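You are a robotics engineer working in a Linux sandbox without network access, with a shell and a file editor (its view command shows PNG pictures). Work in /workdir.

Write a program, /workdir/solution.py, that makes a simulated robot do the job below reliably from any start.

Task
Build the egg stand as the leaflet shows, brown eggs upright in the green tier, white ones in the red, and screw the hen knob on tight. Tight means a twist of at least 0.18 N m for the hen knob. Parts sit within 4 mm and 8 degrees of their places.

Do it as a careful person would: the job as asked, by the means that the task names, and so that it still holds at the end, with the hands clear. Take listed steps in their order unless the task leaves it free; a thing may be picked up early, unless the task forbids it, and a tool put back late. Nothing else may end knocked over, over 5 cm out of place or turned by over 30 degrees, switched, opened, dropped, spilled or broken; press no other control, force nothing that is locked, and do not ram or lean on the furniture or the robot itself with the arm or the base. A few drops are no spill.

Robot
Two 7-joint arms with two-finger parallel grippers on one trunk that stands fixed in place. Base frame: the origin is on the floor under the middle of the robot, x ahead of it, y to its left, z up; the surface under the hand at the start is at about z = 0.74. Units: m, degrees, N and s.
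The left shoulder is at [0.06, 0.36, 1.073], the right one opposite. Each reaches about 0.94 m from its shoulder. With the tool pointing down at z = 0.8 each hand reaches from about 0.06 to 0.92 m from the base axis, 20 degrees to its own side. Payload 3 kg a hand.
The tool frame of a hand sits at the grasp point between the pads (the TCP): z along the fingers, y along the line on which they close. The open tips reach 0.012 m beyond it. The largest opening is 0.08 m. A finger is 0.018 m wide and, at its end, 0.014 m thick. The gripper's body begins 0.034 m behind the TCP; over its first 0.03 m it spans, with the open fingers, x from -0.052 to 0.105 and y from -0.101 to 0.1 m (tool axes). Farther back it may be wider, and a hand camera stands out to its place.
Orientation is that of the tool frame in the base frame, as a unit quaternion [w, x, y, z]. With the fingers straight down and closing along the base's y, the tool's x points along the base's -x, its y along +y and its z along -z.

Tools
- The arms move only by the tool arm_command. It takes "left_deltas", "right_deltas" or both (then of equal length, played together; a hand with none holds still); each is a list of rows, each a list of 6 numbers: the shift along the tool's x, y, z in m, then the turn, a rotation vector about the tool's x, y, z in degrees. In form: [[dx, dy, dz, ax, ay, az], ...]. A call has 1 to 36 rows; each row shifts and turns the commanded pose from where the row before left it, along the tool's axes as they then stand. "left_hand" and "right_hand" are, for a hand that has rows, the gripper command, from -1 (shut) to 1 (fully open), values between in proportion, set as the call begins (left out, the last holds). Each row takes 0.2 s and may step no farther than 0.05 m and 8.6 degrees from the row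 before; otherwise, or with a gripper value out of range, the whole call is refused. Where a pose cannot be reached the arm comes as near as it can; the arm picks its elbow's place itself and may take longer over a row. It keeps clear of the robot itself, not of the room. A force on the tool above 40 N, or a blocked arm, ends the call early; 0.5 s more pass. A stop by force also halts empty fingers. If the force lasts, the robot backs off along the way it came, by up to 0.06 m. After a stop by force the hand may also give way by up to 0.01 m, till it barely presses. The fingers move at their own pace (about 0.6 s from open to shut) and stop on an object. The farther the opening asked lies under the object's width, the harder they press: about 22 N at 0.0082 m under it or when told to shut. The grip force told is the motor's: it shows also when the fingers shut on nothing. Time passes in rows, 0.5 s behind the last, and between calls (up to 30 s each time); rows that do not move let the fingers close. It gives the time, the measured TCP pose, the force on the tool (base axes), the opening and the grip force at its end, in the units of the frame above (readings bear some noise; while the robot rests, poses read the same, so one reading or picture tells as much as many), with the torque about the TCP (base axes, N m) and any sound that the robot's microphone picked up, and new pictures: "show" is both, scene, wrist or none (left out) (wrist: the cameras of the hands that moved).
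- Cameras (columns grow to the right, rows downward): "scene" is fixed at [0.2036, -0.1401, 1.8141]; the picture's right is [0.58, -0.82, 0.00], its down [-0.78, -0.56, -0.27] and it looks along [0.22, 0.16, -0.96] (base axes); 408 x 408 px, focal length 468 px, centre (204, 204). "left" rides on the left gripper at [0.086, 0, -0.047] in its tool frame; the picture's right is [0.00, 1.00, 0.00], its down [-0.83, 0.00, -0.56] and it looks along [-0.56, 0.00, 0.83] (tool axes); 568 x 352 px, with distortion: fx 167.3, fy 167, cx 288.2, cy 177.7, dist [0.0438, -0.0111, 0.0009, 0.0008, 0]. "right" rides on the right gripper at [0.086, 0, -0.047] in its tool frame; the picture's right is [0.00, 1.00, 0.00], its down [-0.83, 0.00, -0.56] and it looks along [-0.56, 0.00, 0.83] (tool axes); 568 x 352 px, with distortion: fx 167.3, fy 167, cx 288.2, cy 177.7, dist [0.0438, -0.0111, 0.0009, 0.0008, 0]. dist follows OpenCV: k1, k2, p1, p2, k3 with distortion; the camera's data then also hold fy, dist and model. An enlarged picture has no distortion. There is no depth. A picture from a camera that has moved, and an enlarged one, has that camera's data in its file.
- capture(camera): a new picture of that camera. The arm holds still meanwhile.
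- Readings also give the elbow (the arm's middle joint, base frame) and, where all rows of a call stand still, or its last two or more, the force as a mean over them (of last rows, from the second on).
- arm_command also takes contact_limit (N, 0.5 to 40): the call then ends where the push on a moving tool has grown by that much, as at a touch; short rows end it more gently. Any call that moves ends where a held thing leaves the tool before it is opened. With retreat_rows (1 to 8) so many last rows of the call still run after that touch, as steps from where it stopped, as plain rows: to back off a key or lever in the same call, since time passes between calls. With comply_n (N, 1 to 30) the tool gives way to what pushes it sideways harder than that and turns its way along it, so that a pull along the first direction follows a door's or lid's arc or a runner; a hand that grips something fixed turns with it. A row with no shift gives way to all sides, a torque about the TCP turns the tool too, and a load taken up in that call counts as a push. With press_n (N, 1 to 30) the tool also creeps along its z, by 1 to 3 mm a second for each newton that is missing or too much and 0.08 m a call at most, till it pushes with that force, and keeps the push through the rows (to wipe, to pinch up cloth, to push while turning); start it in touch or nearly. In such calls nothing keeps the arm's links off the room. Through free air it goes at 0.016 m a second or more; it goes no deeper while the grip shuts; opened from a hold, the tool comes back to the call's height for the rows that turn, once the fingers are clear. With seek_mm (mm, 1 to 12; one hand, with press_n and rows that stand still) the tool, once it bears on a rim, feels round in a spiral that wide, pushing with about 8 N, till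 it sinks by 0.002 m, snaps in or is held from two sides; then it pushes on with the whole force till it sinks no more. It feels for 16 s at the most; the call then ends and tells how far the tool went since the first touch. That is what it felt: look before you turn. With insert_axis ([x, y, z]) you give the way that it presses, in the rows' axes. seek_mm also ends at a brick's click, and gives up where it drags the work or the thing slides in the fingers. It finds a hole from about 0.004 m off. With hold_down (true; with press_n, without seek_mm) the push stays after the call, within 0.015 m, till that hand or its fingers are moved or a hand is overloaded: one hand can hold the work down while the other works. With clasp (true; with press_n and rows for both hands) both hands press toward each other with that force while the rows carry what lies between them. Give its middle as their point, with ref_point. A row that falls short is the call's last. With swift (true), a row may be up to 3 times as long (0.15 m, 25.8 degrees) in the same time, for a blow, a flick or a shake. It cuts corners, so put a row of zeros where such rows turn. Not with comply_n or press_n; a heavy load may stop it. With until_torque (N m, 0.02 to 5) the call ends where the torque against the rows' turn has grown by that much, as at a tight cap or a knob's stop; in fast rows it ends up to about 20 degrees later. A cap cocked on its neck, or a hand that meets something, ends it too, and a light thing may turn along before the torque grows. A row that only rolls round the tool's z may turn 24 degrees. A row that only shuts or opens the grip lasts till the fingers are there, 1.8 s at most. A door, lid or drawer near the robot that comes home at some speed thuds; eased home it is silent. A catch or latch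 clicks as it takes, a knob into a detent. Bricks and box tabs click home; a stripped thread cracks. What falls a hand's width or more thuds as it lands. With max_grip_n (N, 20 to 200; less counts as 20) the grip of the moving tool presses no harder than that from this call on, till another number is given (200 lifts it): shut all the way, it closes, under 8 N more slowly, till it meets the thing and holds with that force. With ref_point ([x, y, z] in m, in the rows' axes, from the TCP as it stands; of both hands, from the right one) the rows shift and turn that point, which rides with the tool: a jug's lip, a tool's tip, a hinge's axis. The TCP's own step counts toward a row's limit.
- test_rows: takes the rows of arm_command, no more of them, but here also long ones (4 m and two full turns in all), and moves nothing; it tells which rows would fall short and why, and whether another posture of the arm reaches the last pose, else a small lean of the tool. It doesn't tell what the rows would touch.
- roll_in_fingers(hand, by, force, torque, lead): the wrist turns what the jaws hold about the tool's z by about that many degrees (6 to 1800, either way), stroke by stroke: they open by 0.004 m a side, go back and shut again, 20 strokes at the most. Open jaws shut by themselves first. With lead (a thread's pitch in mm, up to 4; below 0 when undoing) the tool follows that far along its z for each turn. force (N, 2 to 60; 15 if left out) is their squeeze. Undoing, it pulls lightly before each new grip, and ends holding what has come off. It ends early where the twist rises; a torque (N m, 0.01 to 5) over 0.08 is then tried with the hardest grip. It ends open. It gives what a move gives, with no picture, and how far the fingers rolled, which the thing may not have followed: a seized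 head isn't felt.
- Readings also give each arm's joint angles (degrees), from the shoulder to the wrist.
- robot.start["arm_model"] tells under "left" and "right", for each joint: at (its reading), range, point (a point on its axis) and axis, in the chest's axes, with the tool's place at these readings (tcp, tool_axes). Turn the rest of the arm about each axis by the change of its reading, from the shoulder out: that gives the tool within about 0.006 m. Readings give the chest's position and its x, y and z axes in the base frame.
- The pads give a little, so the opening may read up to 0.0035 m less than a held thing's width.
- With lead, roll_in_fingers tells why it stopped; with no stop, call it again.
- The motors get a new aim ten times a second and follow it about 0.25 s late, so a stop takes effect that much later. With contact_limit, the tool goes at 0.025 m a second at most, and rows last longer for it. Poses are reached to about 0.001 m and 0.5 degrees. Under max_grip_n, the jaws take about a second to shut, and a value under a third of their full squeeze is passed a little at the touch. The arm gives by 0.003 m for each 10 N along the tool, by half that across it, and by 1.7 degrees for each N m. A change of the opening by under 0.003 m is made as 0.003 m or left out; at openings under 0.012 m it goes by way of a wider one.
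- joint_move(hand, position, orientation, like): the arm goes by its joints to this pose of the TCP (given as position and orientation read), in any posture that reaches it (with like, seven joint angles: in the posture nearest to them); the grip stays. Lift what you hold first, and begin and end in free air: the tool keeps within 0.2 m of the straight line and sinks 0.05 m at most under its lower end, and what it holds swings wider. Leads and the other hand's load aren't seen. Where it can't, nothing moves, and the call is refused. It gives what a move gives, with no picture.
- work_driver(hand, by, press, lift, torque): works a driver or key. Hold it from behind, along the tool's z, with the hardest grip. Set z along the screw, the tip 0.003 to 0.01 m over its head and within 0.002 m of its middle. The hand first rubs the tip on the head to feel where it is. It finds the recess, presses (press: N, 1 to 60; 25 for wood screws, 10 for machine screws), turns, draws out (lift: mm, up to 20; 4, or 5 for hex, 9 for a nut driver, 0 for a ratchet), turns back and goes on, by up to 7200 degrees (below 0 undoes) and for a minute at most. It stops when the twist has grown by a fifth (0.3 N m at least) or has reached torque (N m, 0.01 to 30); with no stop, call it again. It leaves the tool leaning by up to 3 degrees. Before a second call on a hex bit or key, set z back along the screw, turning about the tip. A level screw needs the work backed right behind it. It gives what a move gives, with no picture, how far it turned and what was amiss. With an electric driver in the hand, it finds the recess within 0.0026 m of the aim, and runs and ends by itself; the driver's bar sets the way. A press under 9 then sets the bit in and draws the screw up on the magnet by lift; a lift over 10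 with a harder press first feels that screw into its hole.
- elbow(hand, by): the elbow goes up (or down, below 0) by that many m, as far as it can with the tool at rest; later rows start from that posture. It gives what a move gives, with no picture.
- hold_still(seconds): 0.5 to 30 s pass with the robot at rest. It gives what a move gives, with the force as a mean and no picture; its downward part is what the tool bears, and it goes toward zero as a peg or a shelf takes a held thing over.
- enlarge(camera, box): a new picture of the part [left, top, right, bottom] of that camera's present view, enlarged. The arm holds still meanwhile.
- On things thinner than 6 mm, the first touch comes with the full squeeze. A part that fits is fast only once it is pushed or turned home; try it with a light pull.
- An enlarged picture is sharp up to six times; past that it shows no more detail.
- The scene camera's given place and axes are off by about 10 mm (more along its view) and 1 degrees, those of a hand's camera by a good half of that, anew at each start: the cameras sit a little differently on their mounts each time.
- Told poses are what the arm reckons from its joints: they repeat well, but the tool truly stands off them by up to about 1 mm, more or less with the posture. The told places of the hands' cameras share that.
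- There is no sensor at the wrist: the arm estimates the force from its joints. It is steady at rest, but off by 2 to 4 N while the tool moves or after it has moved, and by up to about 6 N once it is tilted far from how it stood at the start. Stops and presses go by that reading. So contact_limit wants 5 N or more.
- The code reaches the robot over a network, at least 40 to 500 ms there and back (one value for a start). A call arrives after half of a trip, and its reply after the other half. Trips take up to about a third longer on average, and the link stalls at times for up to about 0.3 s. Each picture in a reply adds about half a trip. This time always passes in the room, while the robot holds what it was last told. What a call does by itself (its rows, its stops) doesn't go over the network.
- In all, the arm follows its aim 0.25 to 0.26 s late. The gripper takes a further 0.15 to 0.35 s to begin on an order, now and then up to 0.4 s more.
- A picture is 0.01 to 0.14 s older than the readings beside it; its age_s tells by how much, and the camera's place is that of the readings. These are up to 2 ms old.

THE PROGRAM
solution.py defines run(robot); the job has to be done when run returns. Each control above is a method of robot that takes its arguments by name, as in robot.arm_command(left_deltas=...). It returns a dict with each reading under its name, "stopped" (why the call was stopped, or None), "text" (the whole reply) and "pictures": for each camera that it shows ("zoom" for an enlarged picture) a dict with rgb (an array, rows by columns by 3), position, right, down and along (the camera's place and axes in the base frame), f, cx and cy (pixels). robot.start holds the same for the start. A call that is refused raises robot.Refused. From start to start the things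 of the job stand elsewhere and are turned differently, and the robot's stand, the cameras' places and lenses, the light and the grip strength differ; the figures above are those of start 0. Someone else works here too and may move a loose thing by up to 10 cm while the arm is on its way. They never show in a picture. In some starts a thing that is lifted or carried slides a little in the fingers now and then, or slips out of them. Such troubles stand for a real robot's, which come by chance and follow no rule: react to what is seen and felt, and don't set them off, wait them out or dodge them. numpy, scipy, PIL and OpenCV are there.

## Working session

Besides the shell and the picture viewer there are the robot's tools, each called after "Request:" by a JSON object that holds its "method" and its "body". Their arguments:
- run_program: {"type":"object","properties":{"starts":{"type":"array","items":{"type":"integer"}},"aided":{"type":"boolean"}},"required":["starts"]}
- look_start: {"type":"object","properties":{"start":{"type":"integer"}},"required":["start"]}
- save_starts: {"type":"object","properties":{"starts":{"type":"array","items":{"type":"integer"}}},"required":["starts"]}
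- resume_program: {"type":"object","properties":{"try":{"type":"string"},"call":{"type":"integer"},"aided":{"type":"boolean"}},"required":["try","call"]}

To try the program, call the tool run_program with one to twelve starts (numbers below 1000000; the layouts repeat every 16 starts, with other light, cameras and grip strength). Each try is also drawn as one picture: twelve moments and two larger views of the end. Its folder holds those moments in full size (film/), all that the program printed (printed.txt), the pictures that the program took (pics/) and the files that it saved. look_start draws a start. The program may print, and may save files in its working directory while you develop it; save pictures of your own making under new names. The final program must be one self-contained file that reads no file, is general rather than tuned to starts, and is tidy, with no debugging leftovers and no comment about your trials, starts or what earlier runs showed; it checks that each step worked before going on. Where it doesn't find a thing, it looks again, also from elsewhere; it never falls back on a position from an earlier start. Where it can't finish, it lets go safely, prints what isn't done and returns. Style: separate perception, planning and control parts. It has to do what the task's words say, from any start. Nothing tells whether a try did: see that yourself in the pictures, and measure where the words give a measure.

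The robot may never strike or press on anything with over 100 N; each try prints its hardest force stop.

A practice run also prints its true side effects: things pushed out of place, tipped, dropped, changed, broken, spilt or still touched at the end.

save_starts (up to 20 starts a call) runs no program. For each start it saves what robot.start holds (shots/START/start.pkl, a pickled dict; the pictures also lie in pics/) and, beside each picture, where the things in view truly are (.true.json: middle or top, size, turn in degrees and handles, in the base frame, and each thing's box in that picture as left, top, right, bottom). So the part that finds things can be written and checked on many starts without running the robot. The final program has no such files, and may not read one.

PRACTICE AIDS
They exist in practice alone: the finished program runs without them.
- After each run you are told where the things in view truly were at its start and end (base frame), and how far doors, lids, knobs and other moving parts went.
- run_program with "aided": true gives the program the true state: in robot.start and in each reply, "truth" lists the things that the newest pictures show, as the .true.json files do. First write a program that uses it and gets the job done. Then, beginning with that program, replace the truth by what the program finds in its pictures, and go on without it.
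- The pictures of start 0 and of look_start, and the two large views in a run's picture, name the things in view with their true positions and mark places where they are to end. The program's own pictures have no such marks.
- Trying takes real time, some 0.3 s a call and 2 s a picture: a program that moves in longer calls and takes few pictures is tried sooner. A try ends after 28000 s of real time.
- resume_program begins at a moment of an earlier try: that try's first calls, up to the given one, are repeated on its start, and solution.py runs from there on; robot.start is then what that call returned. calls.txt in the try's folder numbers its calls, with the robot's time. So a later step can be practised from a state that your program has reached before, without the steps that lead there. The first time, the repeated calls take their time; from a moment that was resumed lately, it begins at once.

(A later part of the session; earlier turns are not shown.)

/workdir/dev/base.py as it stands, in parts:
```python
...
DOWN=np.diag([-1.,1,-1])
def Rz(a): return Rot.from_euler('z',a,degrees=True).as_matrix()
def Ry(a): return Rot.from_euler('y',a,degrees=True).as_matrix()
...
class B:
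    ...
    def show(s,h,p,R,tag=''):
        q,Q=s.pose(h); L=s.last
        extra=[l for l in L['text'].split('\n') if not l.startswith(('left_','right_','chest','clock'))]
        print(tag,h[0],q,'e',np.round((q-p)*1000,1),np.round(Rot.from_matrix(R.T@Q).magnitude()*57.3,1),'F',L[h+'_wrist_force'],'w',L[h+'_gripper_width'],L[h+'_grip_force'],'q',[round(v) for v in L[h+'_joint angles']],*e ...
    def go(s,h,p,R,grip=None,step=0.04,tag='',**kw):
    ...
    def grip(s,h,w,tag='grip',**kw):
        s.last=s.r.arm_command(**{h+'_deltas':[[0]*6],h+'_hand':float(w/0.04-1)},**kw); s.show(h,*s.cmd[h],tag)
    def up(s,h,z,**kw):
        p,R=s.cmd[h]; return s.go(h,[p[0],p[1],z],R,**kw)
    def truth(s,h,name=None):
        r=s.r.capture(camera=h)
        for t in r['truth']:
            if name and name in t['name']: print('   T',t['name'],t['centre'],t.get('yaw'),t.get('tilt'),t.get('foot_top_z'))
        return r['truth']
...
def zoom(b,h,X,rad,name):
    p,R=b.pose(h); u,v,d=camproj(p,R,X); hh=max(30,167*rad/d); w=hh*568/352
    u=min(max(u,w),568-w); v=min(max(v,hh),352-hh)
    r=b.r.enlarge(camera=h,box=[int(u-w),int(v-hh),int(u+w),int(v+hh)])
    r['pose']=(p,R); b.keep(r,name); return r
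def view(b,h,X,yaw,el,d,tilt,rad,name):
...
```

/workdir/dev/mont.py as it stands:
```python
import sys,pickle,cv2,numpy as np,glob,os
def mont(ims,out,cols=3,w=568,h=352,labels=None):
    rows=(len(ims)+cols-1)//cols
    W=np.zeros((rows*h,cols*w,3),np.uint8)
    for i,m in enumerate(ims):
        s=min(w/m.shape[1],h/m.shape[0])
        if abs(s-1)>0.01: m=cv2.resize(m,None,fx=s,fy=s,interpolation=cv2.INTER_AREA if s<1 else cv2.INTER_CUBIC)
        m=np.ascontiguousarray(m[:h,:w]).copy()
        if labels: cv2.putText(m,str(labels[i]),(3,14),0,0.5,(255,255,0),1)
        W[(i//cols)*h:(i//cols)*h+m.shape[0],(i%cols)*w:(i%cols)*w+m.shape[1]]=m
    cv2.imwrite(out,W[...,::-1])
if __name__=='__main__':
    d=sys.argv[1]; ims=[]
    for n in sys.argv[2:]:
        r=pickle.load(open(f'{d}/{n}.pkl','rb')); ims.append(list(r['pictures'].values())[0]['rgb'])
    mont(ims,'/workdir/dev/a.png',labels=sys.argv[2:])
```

View /workdir/dev/a.png

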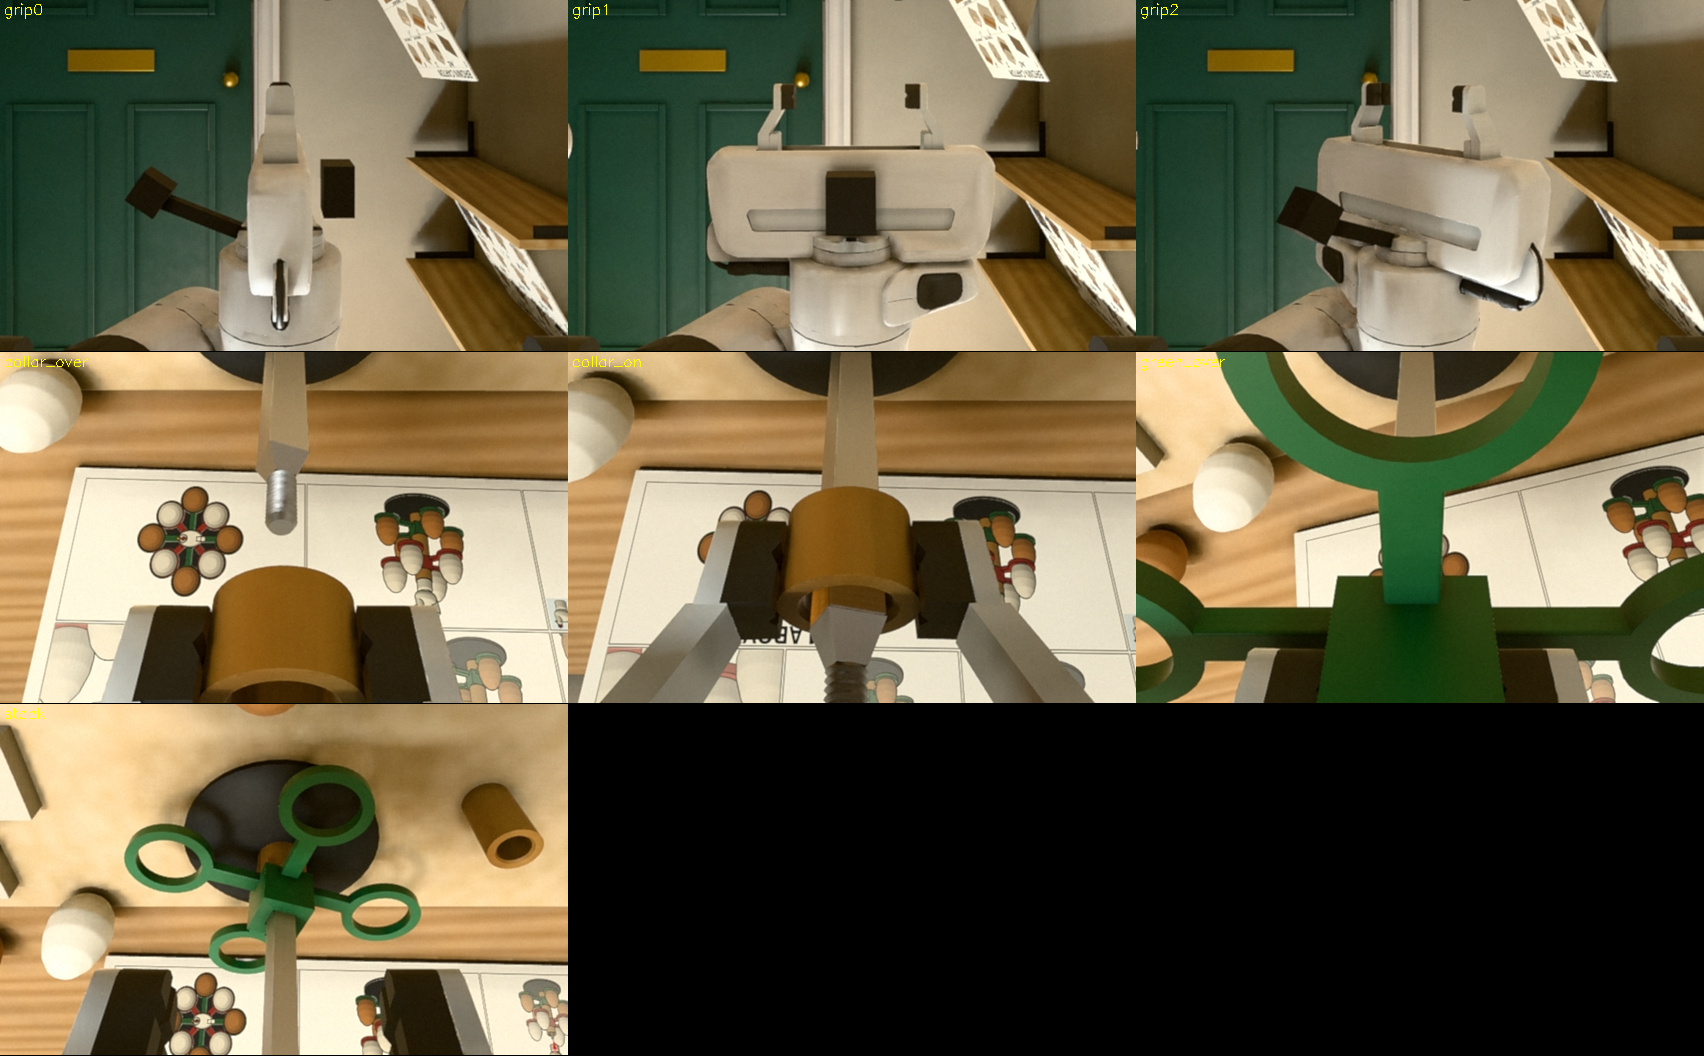

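```bash
cd /workdir; cat > dev/rect.py <<'E'
import numpy as np, cv2, pickle
def proj(c,X):
    v=X-c['position']; z=v@c['along']; x=v@c['right']/z; y=v@c['down']/z
    if 'dist' in c:
        k1,k2,p1,p2,k3=c['dist']; r2=x*x+y*y; k=1+k1*r2+k2*r2*r2
        x,y=x*k+2*p1*x*y+p2*(r2+2*x*x),y*k+p1*(r2+2*y*y)+2*p2*x*y
    return c['cx']+c['f']*x-0.5,c['cy']+c.get('fy',c['f'])*y-0.5
def rect(c,o,a,b,half,n=560,grid=0.005):
    t=np.linspace(-half,half,n); A,Bq=np.meshgrid(t,-t)
    X=np.array(o)+A[...,None]*np.array(a)+Bq[...,None]*np.array(b)
    u,v=proj(c,X)
    im=cv2.remap(c['rgb'],u.astype('f4'),v.astype('f4'),cv2.INTER_LINEAR)
    ov=im.copy()
    for k in range(-int(half/grid),int(half/grid)+1):
        p=int(round((k*grid+half)/(2*half)*(n-1))); col=(0,255,255) if k%2==0 else (0,120,255)
        cv2.line(ov,(p,0),(p,n),col,1); cv2.line(ov,(0,p),(n,p),col,1)
        if k%2==0: cv2.putText(im,str(int(round(k*grid*1000))),(p+1,10),0,0.35,(255,255,255),1); cv2.putText(im,str(int(round(-k*grid*1000))),(1,p-2),0,0.35,(255,255,255),1)
    return cv2.addWeighted(im,0.75,ov,0.25,0)
def load(d,n): 
    r=pickle.load(open(f'/workdir/runs/{d}/{n}.pkl','rb')); c=list(r['pictures'].values())[0]; c['reply']=r; return c
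E
python3 - <<'E'
import sys; sys.path.insert(0,'dev')
from rect import *; from mont import mont
from base import *
D='004_start0'
X,Y,Z=np.eye(3)
ims=[rect(load(D,'hen_top'),[0.393,0.022,0.762],X,Y,0.035),
 rect(load(D,'green_top'),[0.54,0.4,0.755],Rz(45)@X,Rz(45)@Y,0.095,grid=0.01),
 rect(load(D,'red_top'),[0.385,0.4,0.755],Rz(45)@X,Rz(45)@Y,0.095,grid=0.01),
 rect(load(D,'post_side'),[0.561,0.136,0.89],Rz(-21)@Y,Z,0.025),
 rect(load(D,'green_hub'),[0.54,0.4,0.773],Rz(45)@X,Rz(45)@Y,0.02),
 rect(load(D,'short_top'),[0.35,0.291,0.767],X,Y,0.02)]
mont(ims,'dev/a.png',3,560,560)
ims=[]
for k in range(2):
    c=load('005_start0',f'grip{k}'); p,R=c['reply']['other']
    ims.append(rect(c,p-0.06*R[:,2],R[:,k],-R[:,2],0.12,n=840,grid=0.01))
mont(ims,'dev/b.png',2,840,840)
E
```

```text
(no output)
```

View /workdir/dev/a.png

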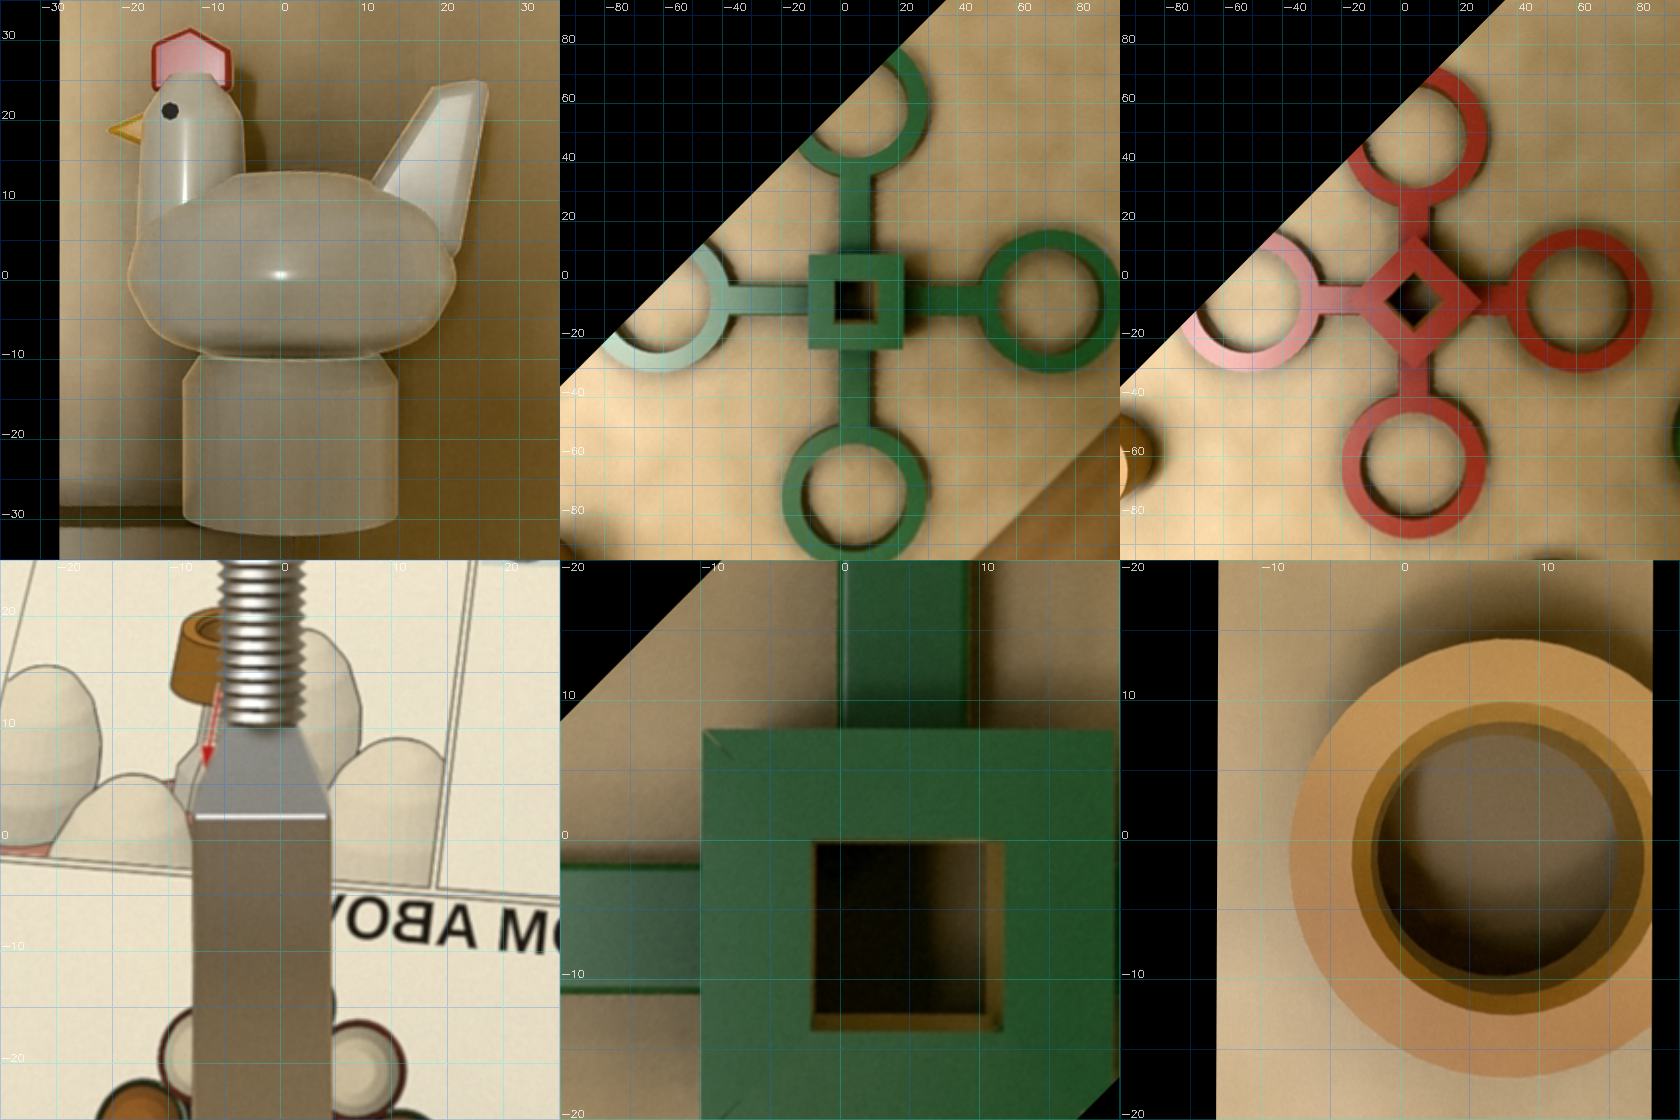

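View /workdir/dev/b.png

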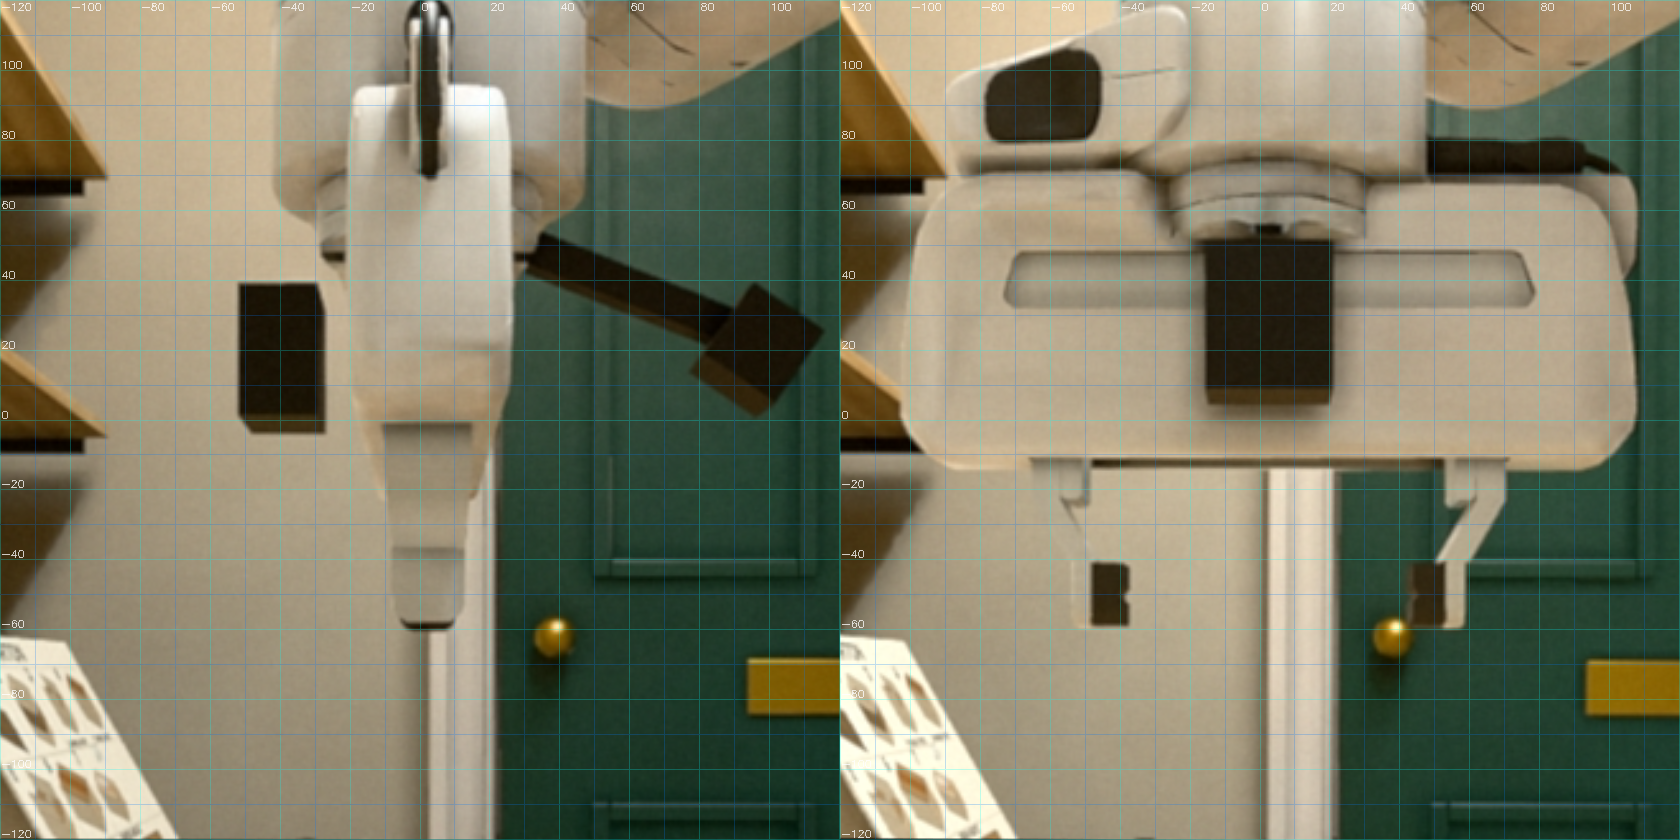

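```bash
cd /workdir; python3 - <<'E'
s=open('dev/base.py').read()
s=s.replace("""if not l.startswith(('left_','right_','chest','clock'))]""","""if not l.startswith(('left_','right_','chest','clock')) and 'joints allow' not in l]""")
s=s.replace("    def up(s,","""    def turn(s,h,p,y0,y1,lean=0,**kw):
        p0=s.cmd[h][0]; n=int(abs(y1-y0)//120)+1
        for i in range(1,n+1): s.go(h,p0+(np.array(p)-p0)*i/n,Rz(y0+(y1-y0)*i/n)@Ry(lean)@DOWN,**kw)
    def up(s,""")
open('dev/base.py','w').write(s)
E
cat dev/base.py > solution.py; cat >> solution.py <<'E'
def run(robot):
    b=B(robot)
    L='left';Rr='right'
    F=np.array([0.561,0.136])
    b.go(L,[0.3,0.48,1.1],DOWN)
    yaw=[0]
    def egg(xy,zb,pyaw,ang,rad,zring,lean):
        b.turn(Rr,[*xy,0.96],yaw[0],pyaw,lean,grip=0.45)
        b.up(Rr,zb+0.0275); b.grip(Rr,0,max_grip_n=20); b.up(Rr,0.96)
        y=(ang+180+69)%360-69
        t=F+rad*np.array([np.cos(np.radians(ang)),np.sin(np.radians(ang))])
        b.turn(Rr,[*t,0.96],pyaw,y,lean); yaw[0]=y
        b.up(Rr,zring+0.0275); b.up(Rr,zring+0.0275-0.013,contact_limit=5,tag='seat')
        b.grip(Rr,0.055); b.up(Rr,0.96)
        for e in b.truth(Rr):
            if e['name']=='breakfast egg' and np.linalg.norm(np.array(e['centre'][:2])-t)<0.02: print('   egg',e['centre'],np.round(t,4),e['tilt'],e['foot_top_z'])
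    def part(xy,z,pyaw,y,zrel,name):
        b.go(L,[*xy,0.97],Rz(pyaw)@DOWN,grip=0.2); b.up(L,z); b.grip(L,0,max_grip_n=20); b.up(L,0.97)
        b.go(L,[*F,0.97],Rz(y)@DOWN); b.up(L,0.94); b.up(L,zrel,contact_limit=8,tag='on'); b.grip(L,0.038); b.up(L,0.97); b.truth(L,name)
    egg((0.432,0.13),0.749,60,159,0.064,0.791,-8)
    egg((0.344,-0.182),0.749,0,-111,0.064,0.791,-8)
    egg((0.505,-0.115),0.753,0,-21,0.064,0.791,-8)
    egg((0.674,-0.102),0.740,0,69,0.064,0.791,-8)
    b.turn(Rr,[0.35,-0.4,1.05],yaw[0],0); yaw[0]=0
    part((0.53,0.26),0.749+0.034,90,24,0.878,'long')
    part((0.385,0.4),0.749+0.018,0,-21,0.876,'small')
    b.go(L,[0.3,0.48,1.1],DOWN)
    egg((0.365,-0.115),0.753,0,204,0.0535,0.855,0)
    egg((0.435,-0.077),0.753,0,-66,0.0535,0.855,0)
    egg((0.622,0.0),0.749,0,24,0.0535,0.855,0)
    egg((0.575,-0.152),0.753,0,114,0.0535,0.855,0)
    b.turn(Rr,[0.35,-0.4,1.05],yaw[0],0); yaw[0]=0
    part((0.311,0.02),0.7635,0,-21,0.888,'short')
    view(b,L,[*F,0.86],0,50,0.25,0,0.1,'stack')
    b.go(L,[0.3,0.48,1.1],DOWN)
E
```

```text
(no output)
```

Request:
{"method": "resume_program", "body": {"try": "005_start0", "call": 39, "aided": true}}

```text
start 0: the program ran to its end; ended at 346 s after 127 calls; force stops 0; side effects: none; picture: runs/007_start0/film.png
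truly, at the start (base frame, m): egg stand foot middle [0.561, 0.136, 0.827], turned -111.0 degrees; short collar middle [0.35, 0.291, 0.758], turned 30.0 degrees; large egg tier middle [0.54, 0.4, 0.761], turned -45.0 degrees; breakfast egg middle [0.432, 0.13, 0.777], turned -3.0 degrees; breakfast egg middle [0.344, -0.182, 0.777], turned 35.0 degrees; breakfast egg middle [0.505, -0.115, 0.781], turned -90.0 degrees; breakfast egg middle [0.674, -0.102, 0.768], turned 100.0 degrees; long collar middle [0.53, 0.26, 0.769], turned -90.0 degrees; small egg tier middle [0.385, 0.4, 0.761], turned -90.0 degrees; breakfast egg middle [0.365, -0.115, 0.781], turned -90.0 degrees; breakfast egg middle [0.435, -0.077, 0.781], turned -90.0 degrees; breakfast egg middle [0.622, 0.0, 0.777], turned 116.0 degrees; breakfast egg middle [0.575, -0.152, 0.781], turned -90.0 degrees; short collar middle [0.311, 0.02, 0.758], turned 175.0 degrees; hen knob middle [0.393, 0.022, 0.762], turned 180.0 degrees; egg stand leaflet middle [0.801, 0.197, 0.873], turned -92.0 degrees
truly, at the end (base frame, m): egg stand foot middle [0.561, 0.136, 0.827], turned -111.0 degrees; short collar middle [0.56, 0.136, 0.776], turned 30.0 degrees; large egg tier middle [0.561, 0.136, 0.797], turned -107.0 degrees; breakfast egg middle [0.5, 0.155, 0.809], turned -77.0 degrees; breakfast egg middle [0.542, 0.075, 0.808], turned 103.0 degrees; breakfast egg middle [0.622, 0.117, 0.808], turned 73.0 degrees; breakfast egg middle [0.58, 0.197, 0.809], turned -8.0 degrees; long collar middle [0.561, 0.136, 0.829], turned -155.0 degrees; small egg tier middle [0.561, 0.136, 0.861], turned -112.0 degrees; breakfast egg middle [0.512, 0.115, 0.872], turned -67.0 degrees; breakfast egg middle [0.582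, 0.086, 0.872], turned 23.0 degrees; breakfast egg middle [0.611, 0.157, 0.873], turned -38.0 degrees; breakfast egg middle [0.54, 0.185, 0.873], turned -156.0 degrees; short collar middle [0.56, 0.136, 0.882], turned 148.0 degrees; hen knob middle [0.393, 0.022, 0.762], turned 180.0 degrees; teal t-shirt middle [0.659, -0.389, 0.775], its own corners (two of the hem, then the upper outer ends) [[0.683, -0.449, 0.741], [0.636, -0.398, 0.741], [0.67, -0.283, 0.741], [0.698, -0.364, 0.741]], the middle of its top edge [0.68, -0.373, 0.817], 17% lying open
7 21.8 q [-58, 21, 35, 159, -72, 12, 46]
on l [0.5607 0.1357 0.8769] e [-0.3 -0.3  0.9] 0.4 F [0.5, 2.6, 1.0] w 0.0277 22.0 q [-106, -26, 131, 126, 31, 40, -18]
grip l [0.5607 0.1357 0.8771] e [-0.3 -0.3  1.1] 0.4 F [0.1, 1.6, 0.2] w 0.0378 0.1 q [-107, -26, 131, 126, 31, 41, -18]
   T small egg tier [0.561, 0.135, 0.861] -111.0 0 [0.849, 0.873]
grip r [ 0.3647 -0.1141  0.7789] e [-0.3  0.9 -1.6] 0.3 F [0.1, -2.3, -1.3] w 0.041 21.7 q [20, 17, 14, 155, -23, 9, 56]
seat r [0.5126 0.115  0.8702] e [0.5 0.8 0.7] 0.3 F [-1.4, -0.4, 2.8] w 0.0407 21.0 q [23, 36, 26, 102, -21, 46, 36]
grip r [0.5123 0.1148 0.8699] e [0.2 0.6 0.4] 0.2 F [1.7, 0.8, -1.0] w 0.0547 0.0 q [23, 36, 26, 102, -21, 46, 36]
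   egg [0.511, 0.114, 0.87] [0.5121 0.1142] 4 [0.84, 0.9]
grip r [ 0.4349 -0.0766  0.7785] e [-0.1  0.4 -2. ] 0.3 F [0.2, 0.3, 0.7] w 0.041 22.2 q [17, 24, 16, 141, -22, 17, 53]
seat r [0.584  0.0866 0.8684] e [ 1.2 -0.5 -1.1] 0.3 F [0.9, -0.3, 0.7] w 0.041 22.1 q [13, 44, 33, 93, -28, 52, -58]
grip r [0.5831 0.0871 0.8681] e [ 0.3 -0.  -1.4] 0.4 F [0.0, -0.4, -0.5] w 0.0547 0.1 q [13, 44, 33, 93, -28, 52, -58]
   egg [0.583, 0.086, 0.871] [0.5828 0.0871] 2 [0.842, 0.9]
grip r [ 6.228e-01 -2.000e-04  7.754e-01] e [ 0.8 -0.2 -1.1] 0.3 F [0.9, 0.2, 3.5] w 0.0407 22.3 q [21, 46, 13, 97, -15, 38, 42]
seat r [0.6108 0.1582 0.8694] e [ 0.9  0.4 -0.1] 0.3 F [-1.1, 0.1, 1.0] w 0.0407 22.5 q [16, 61, 44, 68, -42, 66, -143]
grip r [0.6105 0.1577 0.8676] e [ 0.6 -0.1 -1.9] 0.3 F [1.5, 0.6, -1.3] w 0.0547 0.1 q [16, 61, 44, 68, -42, 66, -143]
   egg [0.61, 0.158, 0.873] [0.6099 0.1578] 2 [0.844, 0.902]
grip r [ 0.5749 -0.1515  0.7782] e [-0.1  0.5 -2.3] 0.3 F [1.4, 0.8, -1.1] w 0.041 21.9 q [7, 32, 14, 124, -17, 25, 34]
seat r [0.5398 0.1862 0.8691] e [ 0.6  1.3 -0.4] 0.4 F [-0.3, 0.9, 2.6] w 0.041 22.0 q [43, 45, 7, 82, -6, 53, 118]
grip r [0.5404 0.185  0.8676] e [ 1.2  0.1 -1.9] 0.4 F [0.3, 0.3, -1.6] w 0.0547 0.2 q [43, 45, 7, 82, -6, 53, 118]
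   egg [0.54, 0.185, 0.873] [0.5392 0.1849] 3 [0.843, 0.902]
grip l [0.311  0.0196 0.7645] e [ 0.  -0.4  1. ] 0.3 F [0.8, 1.2, 0.8] w 0.0284 22.3 q [-88, -26, 151, 146, 48, 16, 18]
on l [0.5604 0.136  0.8885] e [-0.6  0.   0.5] 0.1 F [-1.1, 1.9, -0.6] w 0.0281 21.2 q [-36, 32, 60, 125, -40, 45, 30]
grip l [0.5604 0.1361 0.8887] e [-0.6  0.1  0.7] 0.1 F [-1.0, 1.9, -0.7] w 0.0382 0.0 q [-36, 32, 60, 125, -40, 45, 30]
   T short collar [0.56, 0.136, 0.776] 30.0 0 [0.767, 0.785]
   T short collar [0.56, 0.136, 0.882] 148.0 0 [0.873, 0.891]
```

```bash
cd /workdir; head -24 runs/007_start0/printed.txt | cut -c1-250; python3 dev/mont.py runs/007_start0 stack; python3 -c "
from PIL import Image
Image.open('dev/a.png').crop((0,0,568,352)).save('dev/a.png')"
```

```text
grip r [0.4317 0.1304 0.7775] e [-0.3  0.4  1. ] 0.3 F [0.3, -1.3, 0.9] w 0.041 21.2 q [44, 37, 7, 117, -9, 19, -1]
seat r [0.5005 0.1596 0.8067] e [-0.8  0.7  1.2] 0.3 F [-2.1, 0.6, 0.6] w 0.0407 21.4 q [53, 43, -3, 97, -9, 38, 79]
grip r [0.5007 0.1591 0.8054] e [-0.6  0.2 -0.1] 0.4 F [1.6, 1.2, -1.1] w 0.0547 0.1 q [53, 43, -3, 97, -9, 38, 79]
   egg [0.501, 0.159, 0.806] [0.5013 0.1589] 2 [0.778, 0.835]
grip r [ 0.3435 -0.1821  0.7768] e [-0.5 -0.1  0.3] 0.2 F [0.2, 0.6, 1.0] w 0.0407 22.2 q [55, 18, -34, 160, -73, -8, 96]
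seat r [0.5381 0.0756 0.8061] e [ 0.  -0.7  0.6] 0.3 F [1.8, 0.5, -0.5] w 0.0407 21.9 q [50, 37, -8, 110, 18, 28, -40] stopped in row 1 (right hand): the force on the tool changed by as much as was asked; the commanded pose now lies on the row's line
grip r [0.5385 0.0762 0.8061] e [0.4 0.6 0. ] 0.0 F [2.0, -1.4, -0.4] w 0.0547 0.1 q [50, 37, -8, 109, 18, 28, -40]
   egg [0.538, 0.076, 0.806] [0.5381 0.0763] 3 [0.777, 0.835]
grip r [ 0.5051 -0.1148  0.7804] e [ 0.1  0.2 -0.1] 0.3 F [2.2, 0.0, -0.7] w 0.041 22.4 q [47, 27, -15, 138, 14, 9, 21]
seat r [0.6205 0.1136 0.8079] e [-0.2  0.5  2.4] 0.2 F [1.2, -0.9, 0.4] w 0.041 21.6 q [40, 55, -2, 73, 10, 57, -126] stopped in row 1 (right hand): the force on the tool changed by as much as was asked; the commanded pose now lies on the row's line,
grip r [0.6205 0.1137 0.8079] e [0.  0.1 0. ] 0.0 F [0.5, -0.6, 0.7] w 0.0547 0.0 q [40, 55, -2, 73, 10, 57, -126]
   egg [0.62, 0.113, 0.809] [0.6207 0.1131] 1 [0.78, 0.837]
grip r [ 0.6735 -0.1019  0.7668] e [-0.5  0.1 -0.7] 0.3 F [-1.0, 0.0, 0.3] w 0.0403 21.7 q [48, 48, -25, 103, 31, 28, 4]
seat r [0.5843 0.1969 0.8067] e [0.4 1.2 1.2] 0.2 F [1.5, 1.6, 1.5] w 0.0403 21.7 q [44, 68, 8, 49, -11, 71, -198]
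grip r [0.5839 0.1966 0.805 ] e [-0.   0.9 -0.5] 0.1 F [0.5, 0.0, 1.1] w 0.0551 0.0 q [44, 68, 8, 49, -11, 71, -198]
   egg [0.584, 0.195, 0.809] [0.5839 0.1957] 3 [0.78, 0.838]
grip l [0.5299 0.2599 0.7835] e [-0.1 -0.1  0.5] 0.3 F [-1.8, 0.3, -0.3] w 0.0292 21.9 q [-110, -38, 130, 135, 60, 34, 61]
on l [0.5612 0.1358 0.8782] e [ 0.2 -0.2  0.2] 0.2 F [-0.4, 1.5, -0.2] w 0.0292 22.1 q [-102, -29, 126, 126, 36, 42, 24]
grip l [0.5611 0.1356 0.8782] e [ 0.1 -0.4  0.2] 0.2 F [-0.4, 1.5, -0.1] w 0.0382 0.0 q [-102, -29, 126, 126, 36, 42, 24]
   T long collar [0.561, 0.136, 0.829] -156.0 0 [0.809, 0.849]
grip l [0.3842 0.3997 0.7687] e [-0.8 -0.3  1.7] 0.1 F [-1.5, 1.1, -0.2] w 0.0277 21.8 q [-58, 21, 35, 159, -72, 12, 46]
on l [0.5607 0.1357 0.8769] e [-0.3 -0.3  0.9] 0.4 F [0.5, 2.6, 1.0] w 0.0277 22.0 q [-106, -26, 131, 126, 31, 40, -18]
grip l [0.5607 0.1357 0.8771] e [-0.3 -0.3  1.1] 0.4 F [0.1, 1.6, 0.2] w 0.0378 0.1 q [-107, -26, 131, 126, 31, 41, -18]
   T small egg tier [0.561, 0.135, 0.861] -111.0 0 [0.849, 0.873]
```

View /workdir/dev/a.png

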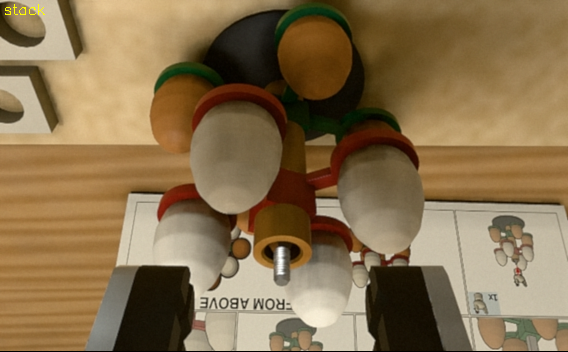

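```bash
cd /workdir; cat dev/base.py > solution.py; cat >> solution.py <<'E'
def run(robot):
    b=B(robot)
    L='left';Rr='right'
    F=np.array([0.561,0.136])
    R=Rz(-90)@Ry(-32)@DOWN
    P=np.array([0.392,0.0195,0.7655])
    b.go(L,[0.39,0.3,1.0],R,grip=0.6)
    b.go(L,[*P[:2],1.0],R,tag='above')
    b.go(L,P,R,tag='at',step=0.02)
    b.grip(L,0,max_grip_n=20)
    b.up(L,0.80); zoom(b,L,b.cmd[L][0],0.04,'hen_in'); b.truth(L,'hen')
    b.up(L,1.0)
    b.go(L,[0.45,0.36,1.0],Rz(0)@DOWN,tag='mid')
    R=Rz(90)@Ry(58)@DOWN
    b.go(L,[0.45,0.36,1.0],R,tag='over')
    b.up(L,0.80,tag='low'); b.truth(L,'hen')
    b.up(L,0.772,contact_limit=5,tag='down'); zoom(b,L,b.cmd[L][0],0.04,'hen_down'); b.truth(L,'hen')
    b.grip(L,0.07)
    b.up(L,0.9)
    T=[t for t in b.truth(L,'hen') if t['name']=='hen knob'][0]
    c=np.array(T['centre']); y=T['yaw']
    b.go(L,[*c[:2],0.9],Rz(0)@DOWN)
    view(b,L,c,0,0,0.15,0,0.04,'hen_up_top')
    view(b,L,c,0,60,0.17,15,0.04,'hen_up_a')
    view(b,L,c,80,60,0.17,15,0.04,'hen_up_b')
    b.go(L,[*c[:2],0.9],Rz(0)@DOWN)
E
```

```text
(no output)
```

Request:
{"method": "resume_program", "body": {"try": "007_start0", "call": 166, "aided": true}}

```text
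start 0: the program ran to its end; ended at 409 s after 32 calls; force stops 2, the hardest at 75 N; side effects: none; picture: runs/008_start0/film.png
truly, at the start (base frame, m): egg stand foot middle [0.561, 0.136, 0.827], turned -111.0 degrees; short collar middle [0.35, 0.291, 0.758], turned 30.0 degrees; large egg tier middle [0.54, 0.4, 0.761], turned -45.0 degrees; breakfast egg middle [0.432, 0.13, 0.777], turned -3.0 degrees; breakfast egg middle [0.344, -0.182, 0.777], turned 35.0 degrees; breakfast egg middle [0.505, -0.115, 0.781], turned -90.0 degrees; breakfast egg middle [0.674, -0.102, 0.768], turned 100.0 degrees; long collar middle [0.53, 0.26, 0.769], turned -90.0 degrees; small egg tier middle [0.385, 0.4, 0.761], turned -90.0 degrees; breakfast egg middle [0.365, -0.115, 0.781], turned -90.0 degrees; breakfast egg middle [0.435, -0.077, 0.781], turned -90.0 degrees; breakfast egg middle [0.622, 0.0, 0.777], turned 116.0 degrees; breakfast egg middle [0.575, -0.152, 0.781], turned -90.0 degrees; short collar middle [0.311, 0.02, 0.758], turned 175.0 degrees; hen knob middle [0.393, 0.022, 0.762], turned 180.0 degrees; egg stand leaflet middle [0.801, 0.197, 0.873], turned -92.0 degrees
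truly, at the end (base frame, m): egg stand foot middle [0.561, 0.136, 0.827], turned -111.0 degrees; short collar middle [0.56, 0.136, 0.776], turned 30.0 degrees; large egg tier middle [0.561, 0.136, 0.797], turned -107.0 degrees; breakfast egg middle [0.5, 0.154, 0.808], turned -77.0 degrees; breakfast egg middle [0.543, 0.075, 0.808], turned 103.0 degrees; breakfast egg middle [0.622, 0.118, 0.808], turned 73.0 degrees; breakfast egg middle [0.579, 0.197, 0.809], turned -4.0 degrees; long collar middle [0.561, 0.136, 0.829], turned -152.0 degrees; small egg tier middle [0.634, -0.135, 0.781], turned 62.0 degrees; breakfast egg middle [0.682, -0.122, 0.772], turned 104.0 degrees; breakfast egg middle [0.623, -0.081, 0.785], turned -165.0 degrees; breakfast egg middle [0.622, 0.002, 0.777], turned 113.0 degrees; breakfast egg middle [0.577, -0.151, 0.78], turned -78.0 degrees; short collar middle [0.562, 0.136, 0.858], turned 156.0 degrees; hen knob middle [0.446, 0.358, 0.778], turned -6.0 degrees; egg stand parts board middle [0.47, 0.16, 0.751], turned -90.0 degrees
above l [0.3908 0.0208 0.9987] e [-1.2  1.3 -1.3] 0.4 F [-1.3, -0.3, -3.1] w 0.0644 0.0 q [-63, 59, 98, 148, -60, 36, -11] stops so far: 2, the hardest at 75 N
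at l [0.3897 0.0211 0.7641] e [-2.3  1.6 -1.4] 0.1 F [0.2, 2.3, 4.5] w 0.0644 0.5 q [-34, 64, 53, 135, -106, 14, 13] stops so far: 2, the hardest at 75 N
grip l [0.3895 0.0215 0.7641] e [-2.5  2.  -1.4] 0.3 F [-0.5, 3.4, 4.4] w 0.04 21.9 q [-34, 63, 52, 136, -105, 14, 13] stops so far: 2, the hardest at 75 N
 l [0.3902 0.0219 0.7972] e [-1.8  2.4 -2.8] 0.5 F [-1.2, 2.9, -1.3] w 0.04 23.0 q [-37, 59, 56, 139, -97, 14, 8] stops so far: 2, the hardest at 75 N
   T hen knob [0.39, 0.021, 0.796] -178.0 90 [0.78, 0.812]
mid l [0.449  0.3601 0.9976] e [-1.   0.1 -2.4] 0.6 F [-2.0, 1.1, -2.1] w 0.04 21.6 q [-115, 47, 117, 150, -46, 65, 35] stops so far: 2, the hardest at 75 N
over l [0.4482 0.3601 0.9983] e [-1.8  0.1 -1.7] 0.3 F [1.1, 0.7, -3.3] w 0.04 21.5 q [-120, 52, 98, 150, 6, 55, 76] stops so far: 2, the hardest at 75 N
low l [0.4471 0.3607 0.7986] e [-2.9  0.7 -1.4] 0.3 F [0.4, 1.3, -3.2] w 0.04 22.1 q [-94, 58, 61, 146, -3, 37, 62] stops so far: 2, the hardest at 75 N
   T hen knob [0.447, 0.359, 0.799] -6.0 2 [0.768, 0.829]
down l [0.4475 0.3602 0.7787] e [-2.5  0.2  6.7] 0.4 F [0.8, 1.1, -1.7] w 0.0392 21.7 q [-91, 60, 58, 144, -4, 36, 60] stops so far: 2, the hardest at 75 N stopped in row 1 (left hand): the force on the tool changed by as much as was asked; the commanded pose now lies on the row's line, as far along as the tool got
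   T hen knob [0.448, 0.358, 0.779] -6.0 4 [0.748, 0.81]
grip l [0.4475 0.3604 0.7787] e [0.  0.2 0. ] 0.0 F [0.8, 1.2, -1.3] w 0.0706 0.1 q [-91, 60, 58, 144, -4, 36, 60] stops so far: 2, the hardest at 75 N
   T hen knob [0.446, 0.358, 0.778] -6.0 0 [0.749, 0.808]
 l [0.393  0.3585 0.8398] e [-1.000e-01  2.000e-01 -1.302e+02] 0.0 F [-1.0, 1.9, -1.1] w 0.0706 0.0 q [-142, -4, 125, 163, -90, -8, 74] stops so far: 3, the hardest at 75 N stopped in row 1 (left hand): the arm was blocked (arm near the robot's body); the commanded pose is now the measured one
 l [0.4387 0.3076 0.8628] e [ 1.7  0.8 22.9] 0.7 F [-1.6, 1.9, -0.1] w 0.0706 0.1 q [-154, 2, 163, 157, -33, 28, 119] left hand out of reach, approached as far as the arm can: row 4 (row 4: joint 3, 7 at its end (1 is at the shoulder); short by 0.023 m and 1.0 degrees) stops so far: 3, the hardest at 75 N
```

```bash
cd /workdir; tail -2 runs/007_start0/calls.txt; ls runs
```

```text
165 342.6 s enlarge
166 345.8 s arm_command
002_start1
003_start0
004_start0
005_start0
007_start0
008_start0
```

View /workdir/runs/008_start0/film.png

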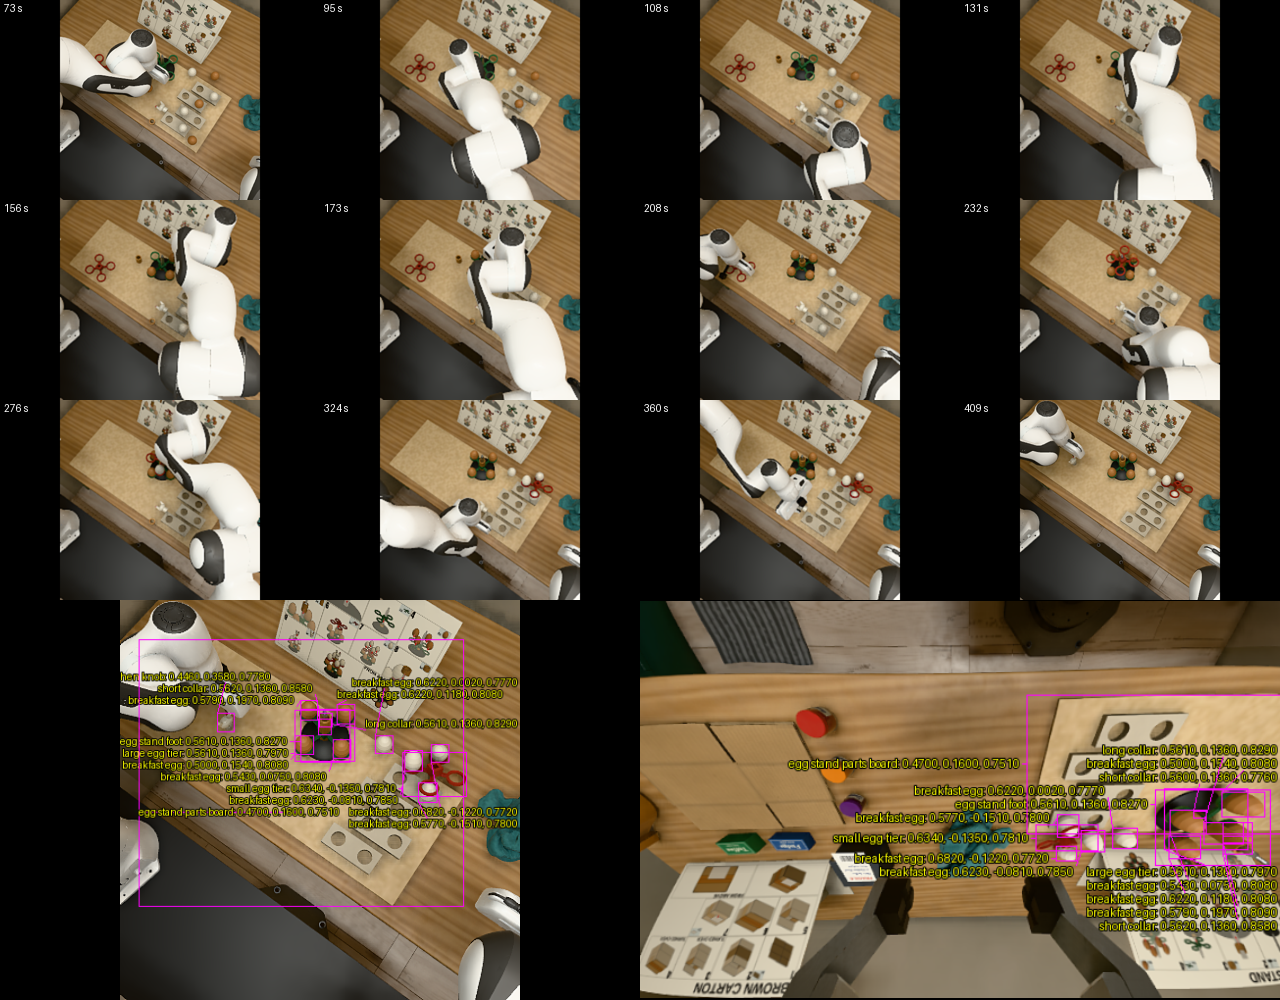

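```bash
cd /workdir; head -3 runs/008_start0/printed.txt | cut -c1-300; diff <(cut -d' ' -f1,2 runs/007_start0/calls.txt) <(cut -d' ' -f1,2 runs/008_start0/calls.txt) | head -8; paste <(cat runs/007_start0/calls.txt) <(cat runs/008_start0/calls.txt) | sed -n '36,166p' | awk 'NR%6==0'
```

```text
above l [0.3908 0.0208 0.9987] e [-1.2  1.3 -1.3] 0.4 F [-1.3, -0.3, -3.1] w 0.0644 0.0 q [-63, 59, 98, 148, -60, 36, -11] stops so far: 2, the hardest at 75 N
at l [0.3897 0.0211 0.7641] e [-2.3  1.6 -1.4] 0.1 F [0.2, 2.3, 4.5] w 0.0644 0.5 q [-34, 64, 53, 135, -106, 14, 13] stops so far: 2, the hardest at 75 N
grip l [0.3895 0.0215 0.7641] e [-2.5  2.  -1.4] 0.3 F [-0.5, 3.4, 4.4] w 0.04 21.9 q [-34, 63, 52, 136, -105, 14, 13] stops so far: 2, the hardest at 75 N
52,166c52,198
< 52 104.5
< 53 106.6
< 54 108.7
< 55 111.6
< 56 113.3
< 57 115.1
< 58 116.7
41 82.0 s arm_command	41 82.0 s arm_command
47 95.2 s arm_command	47 95.2 s arm_command
53 106.6 s arm_command	53 106.4 s arm_command
59 118.5 s arm_command	59 118.2 s arm_command
65 131.0 s arm_command	65 130.8 s arm_command
71 141.6 s capture	71 141.1 s capture
77 157.0 s arm_command	77 156.4 s arm_command
83 170.2 s arm_command	83 169.5 s arm_command
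89 185.7 s arm_command	89 185.2 s arm_command
95 198.4 s arm_command	95 197.7 s arm_command
101 212.2 s arm_command	101 210.8 s arm_command
107 224.6 s capture	107 221.7 s capture
113 239.2 s arm_command	113 236.4 s arm_command
119 248.7 s arm_command	119 245.8 s arm_command
125 262.0 s arm_command	125 258.7 s arm_command
131 273.9 s arm_command	131 270.7 s arm_command
137 287.5 s arm_command	137 288.7 s arm_command
143 301.0 s arm_command	143 301.9 s arm_command
149 312.2 s arm_command	149 313.2 s arm_command
155 327.6 s arm_command	155 328.0 s arm_command
161 337.9 s capture	161 338.3 s capture
```

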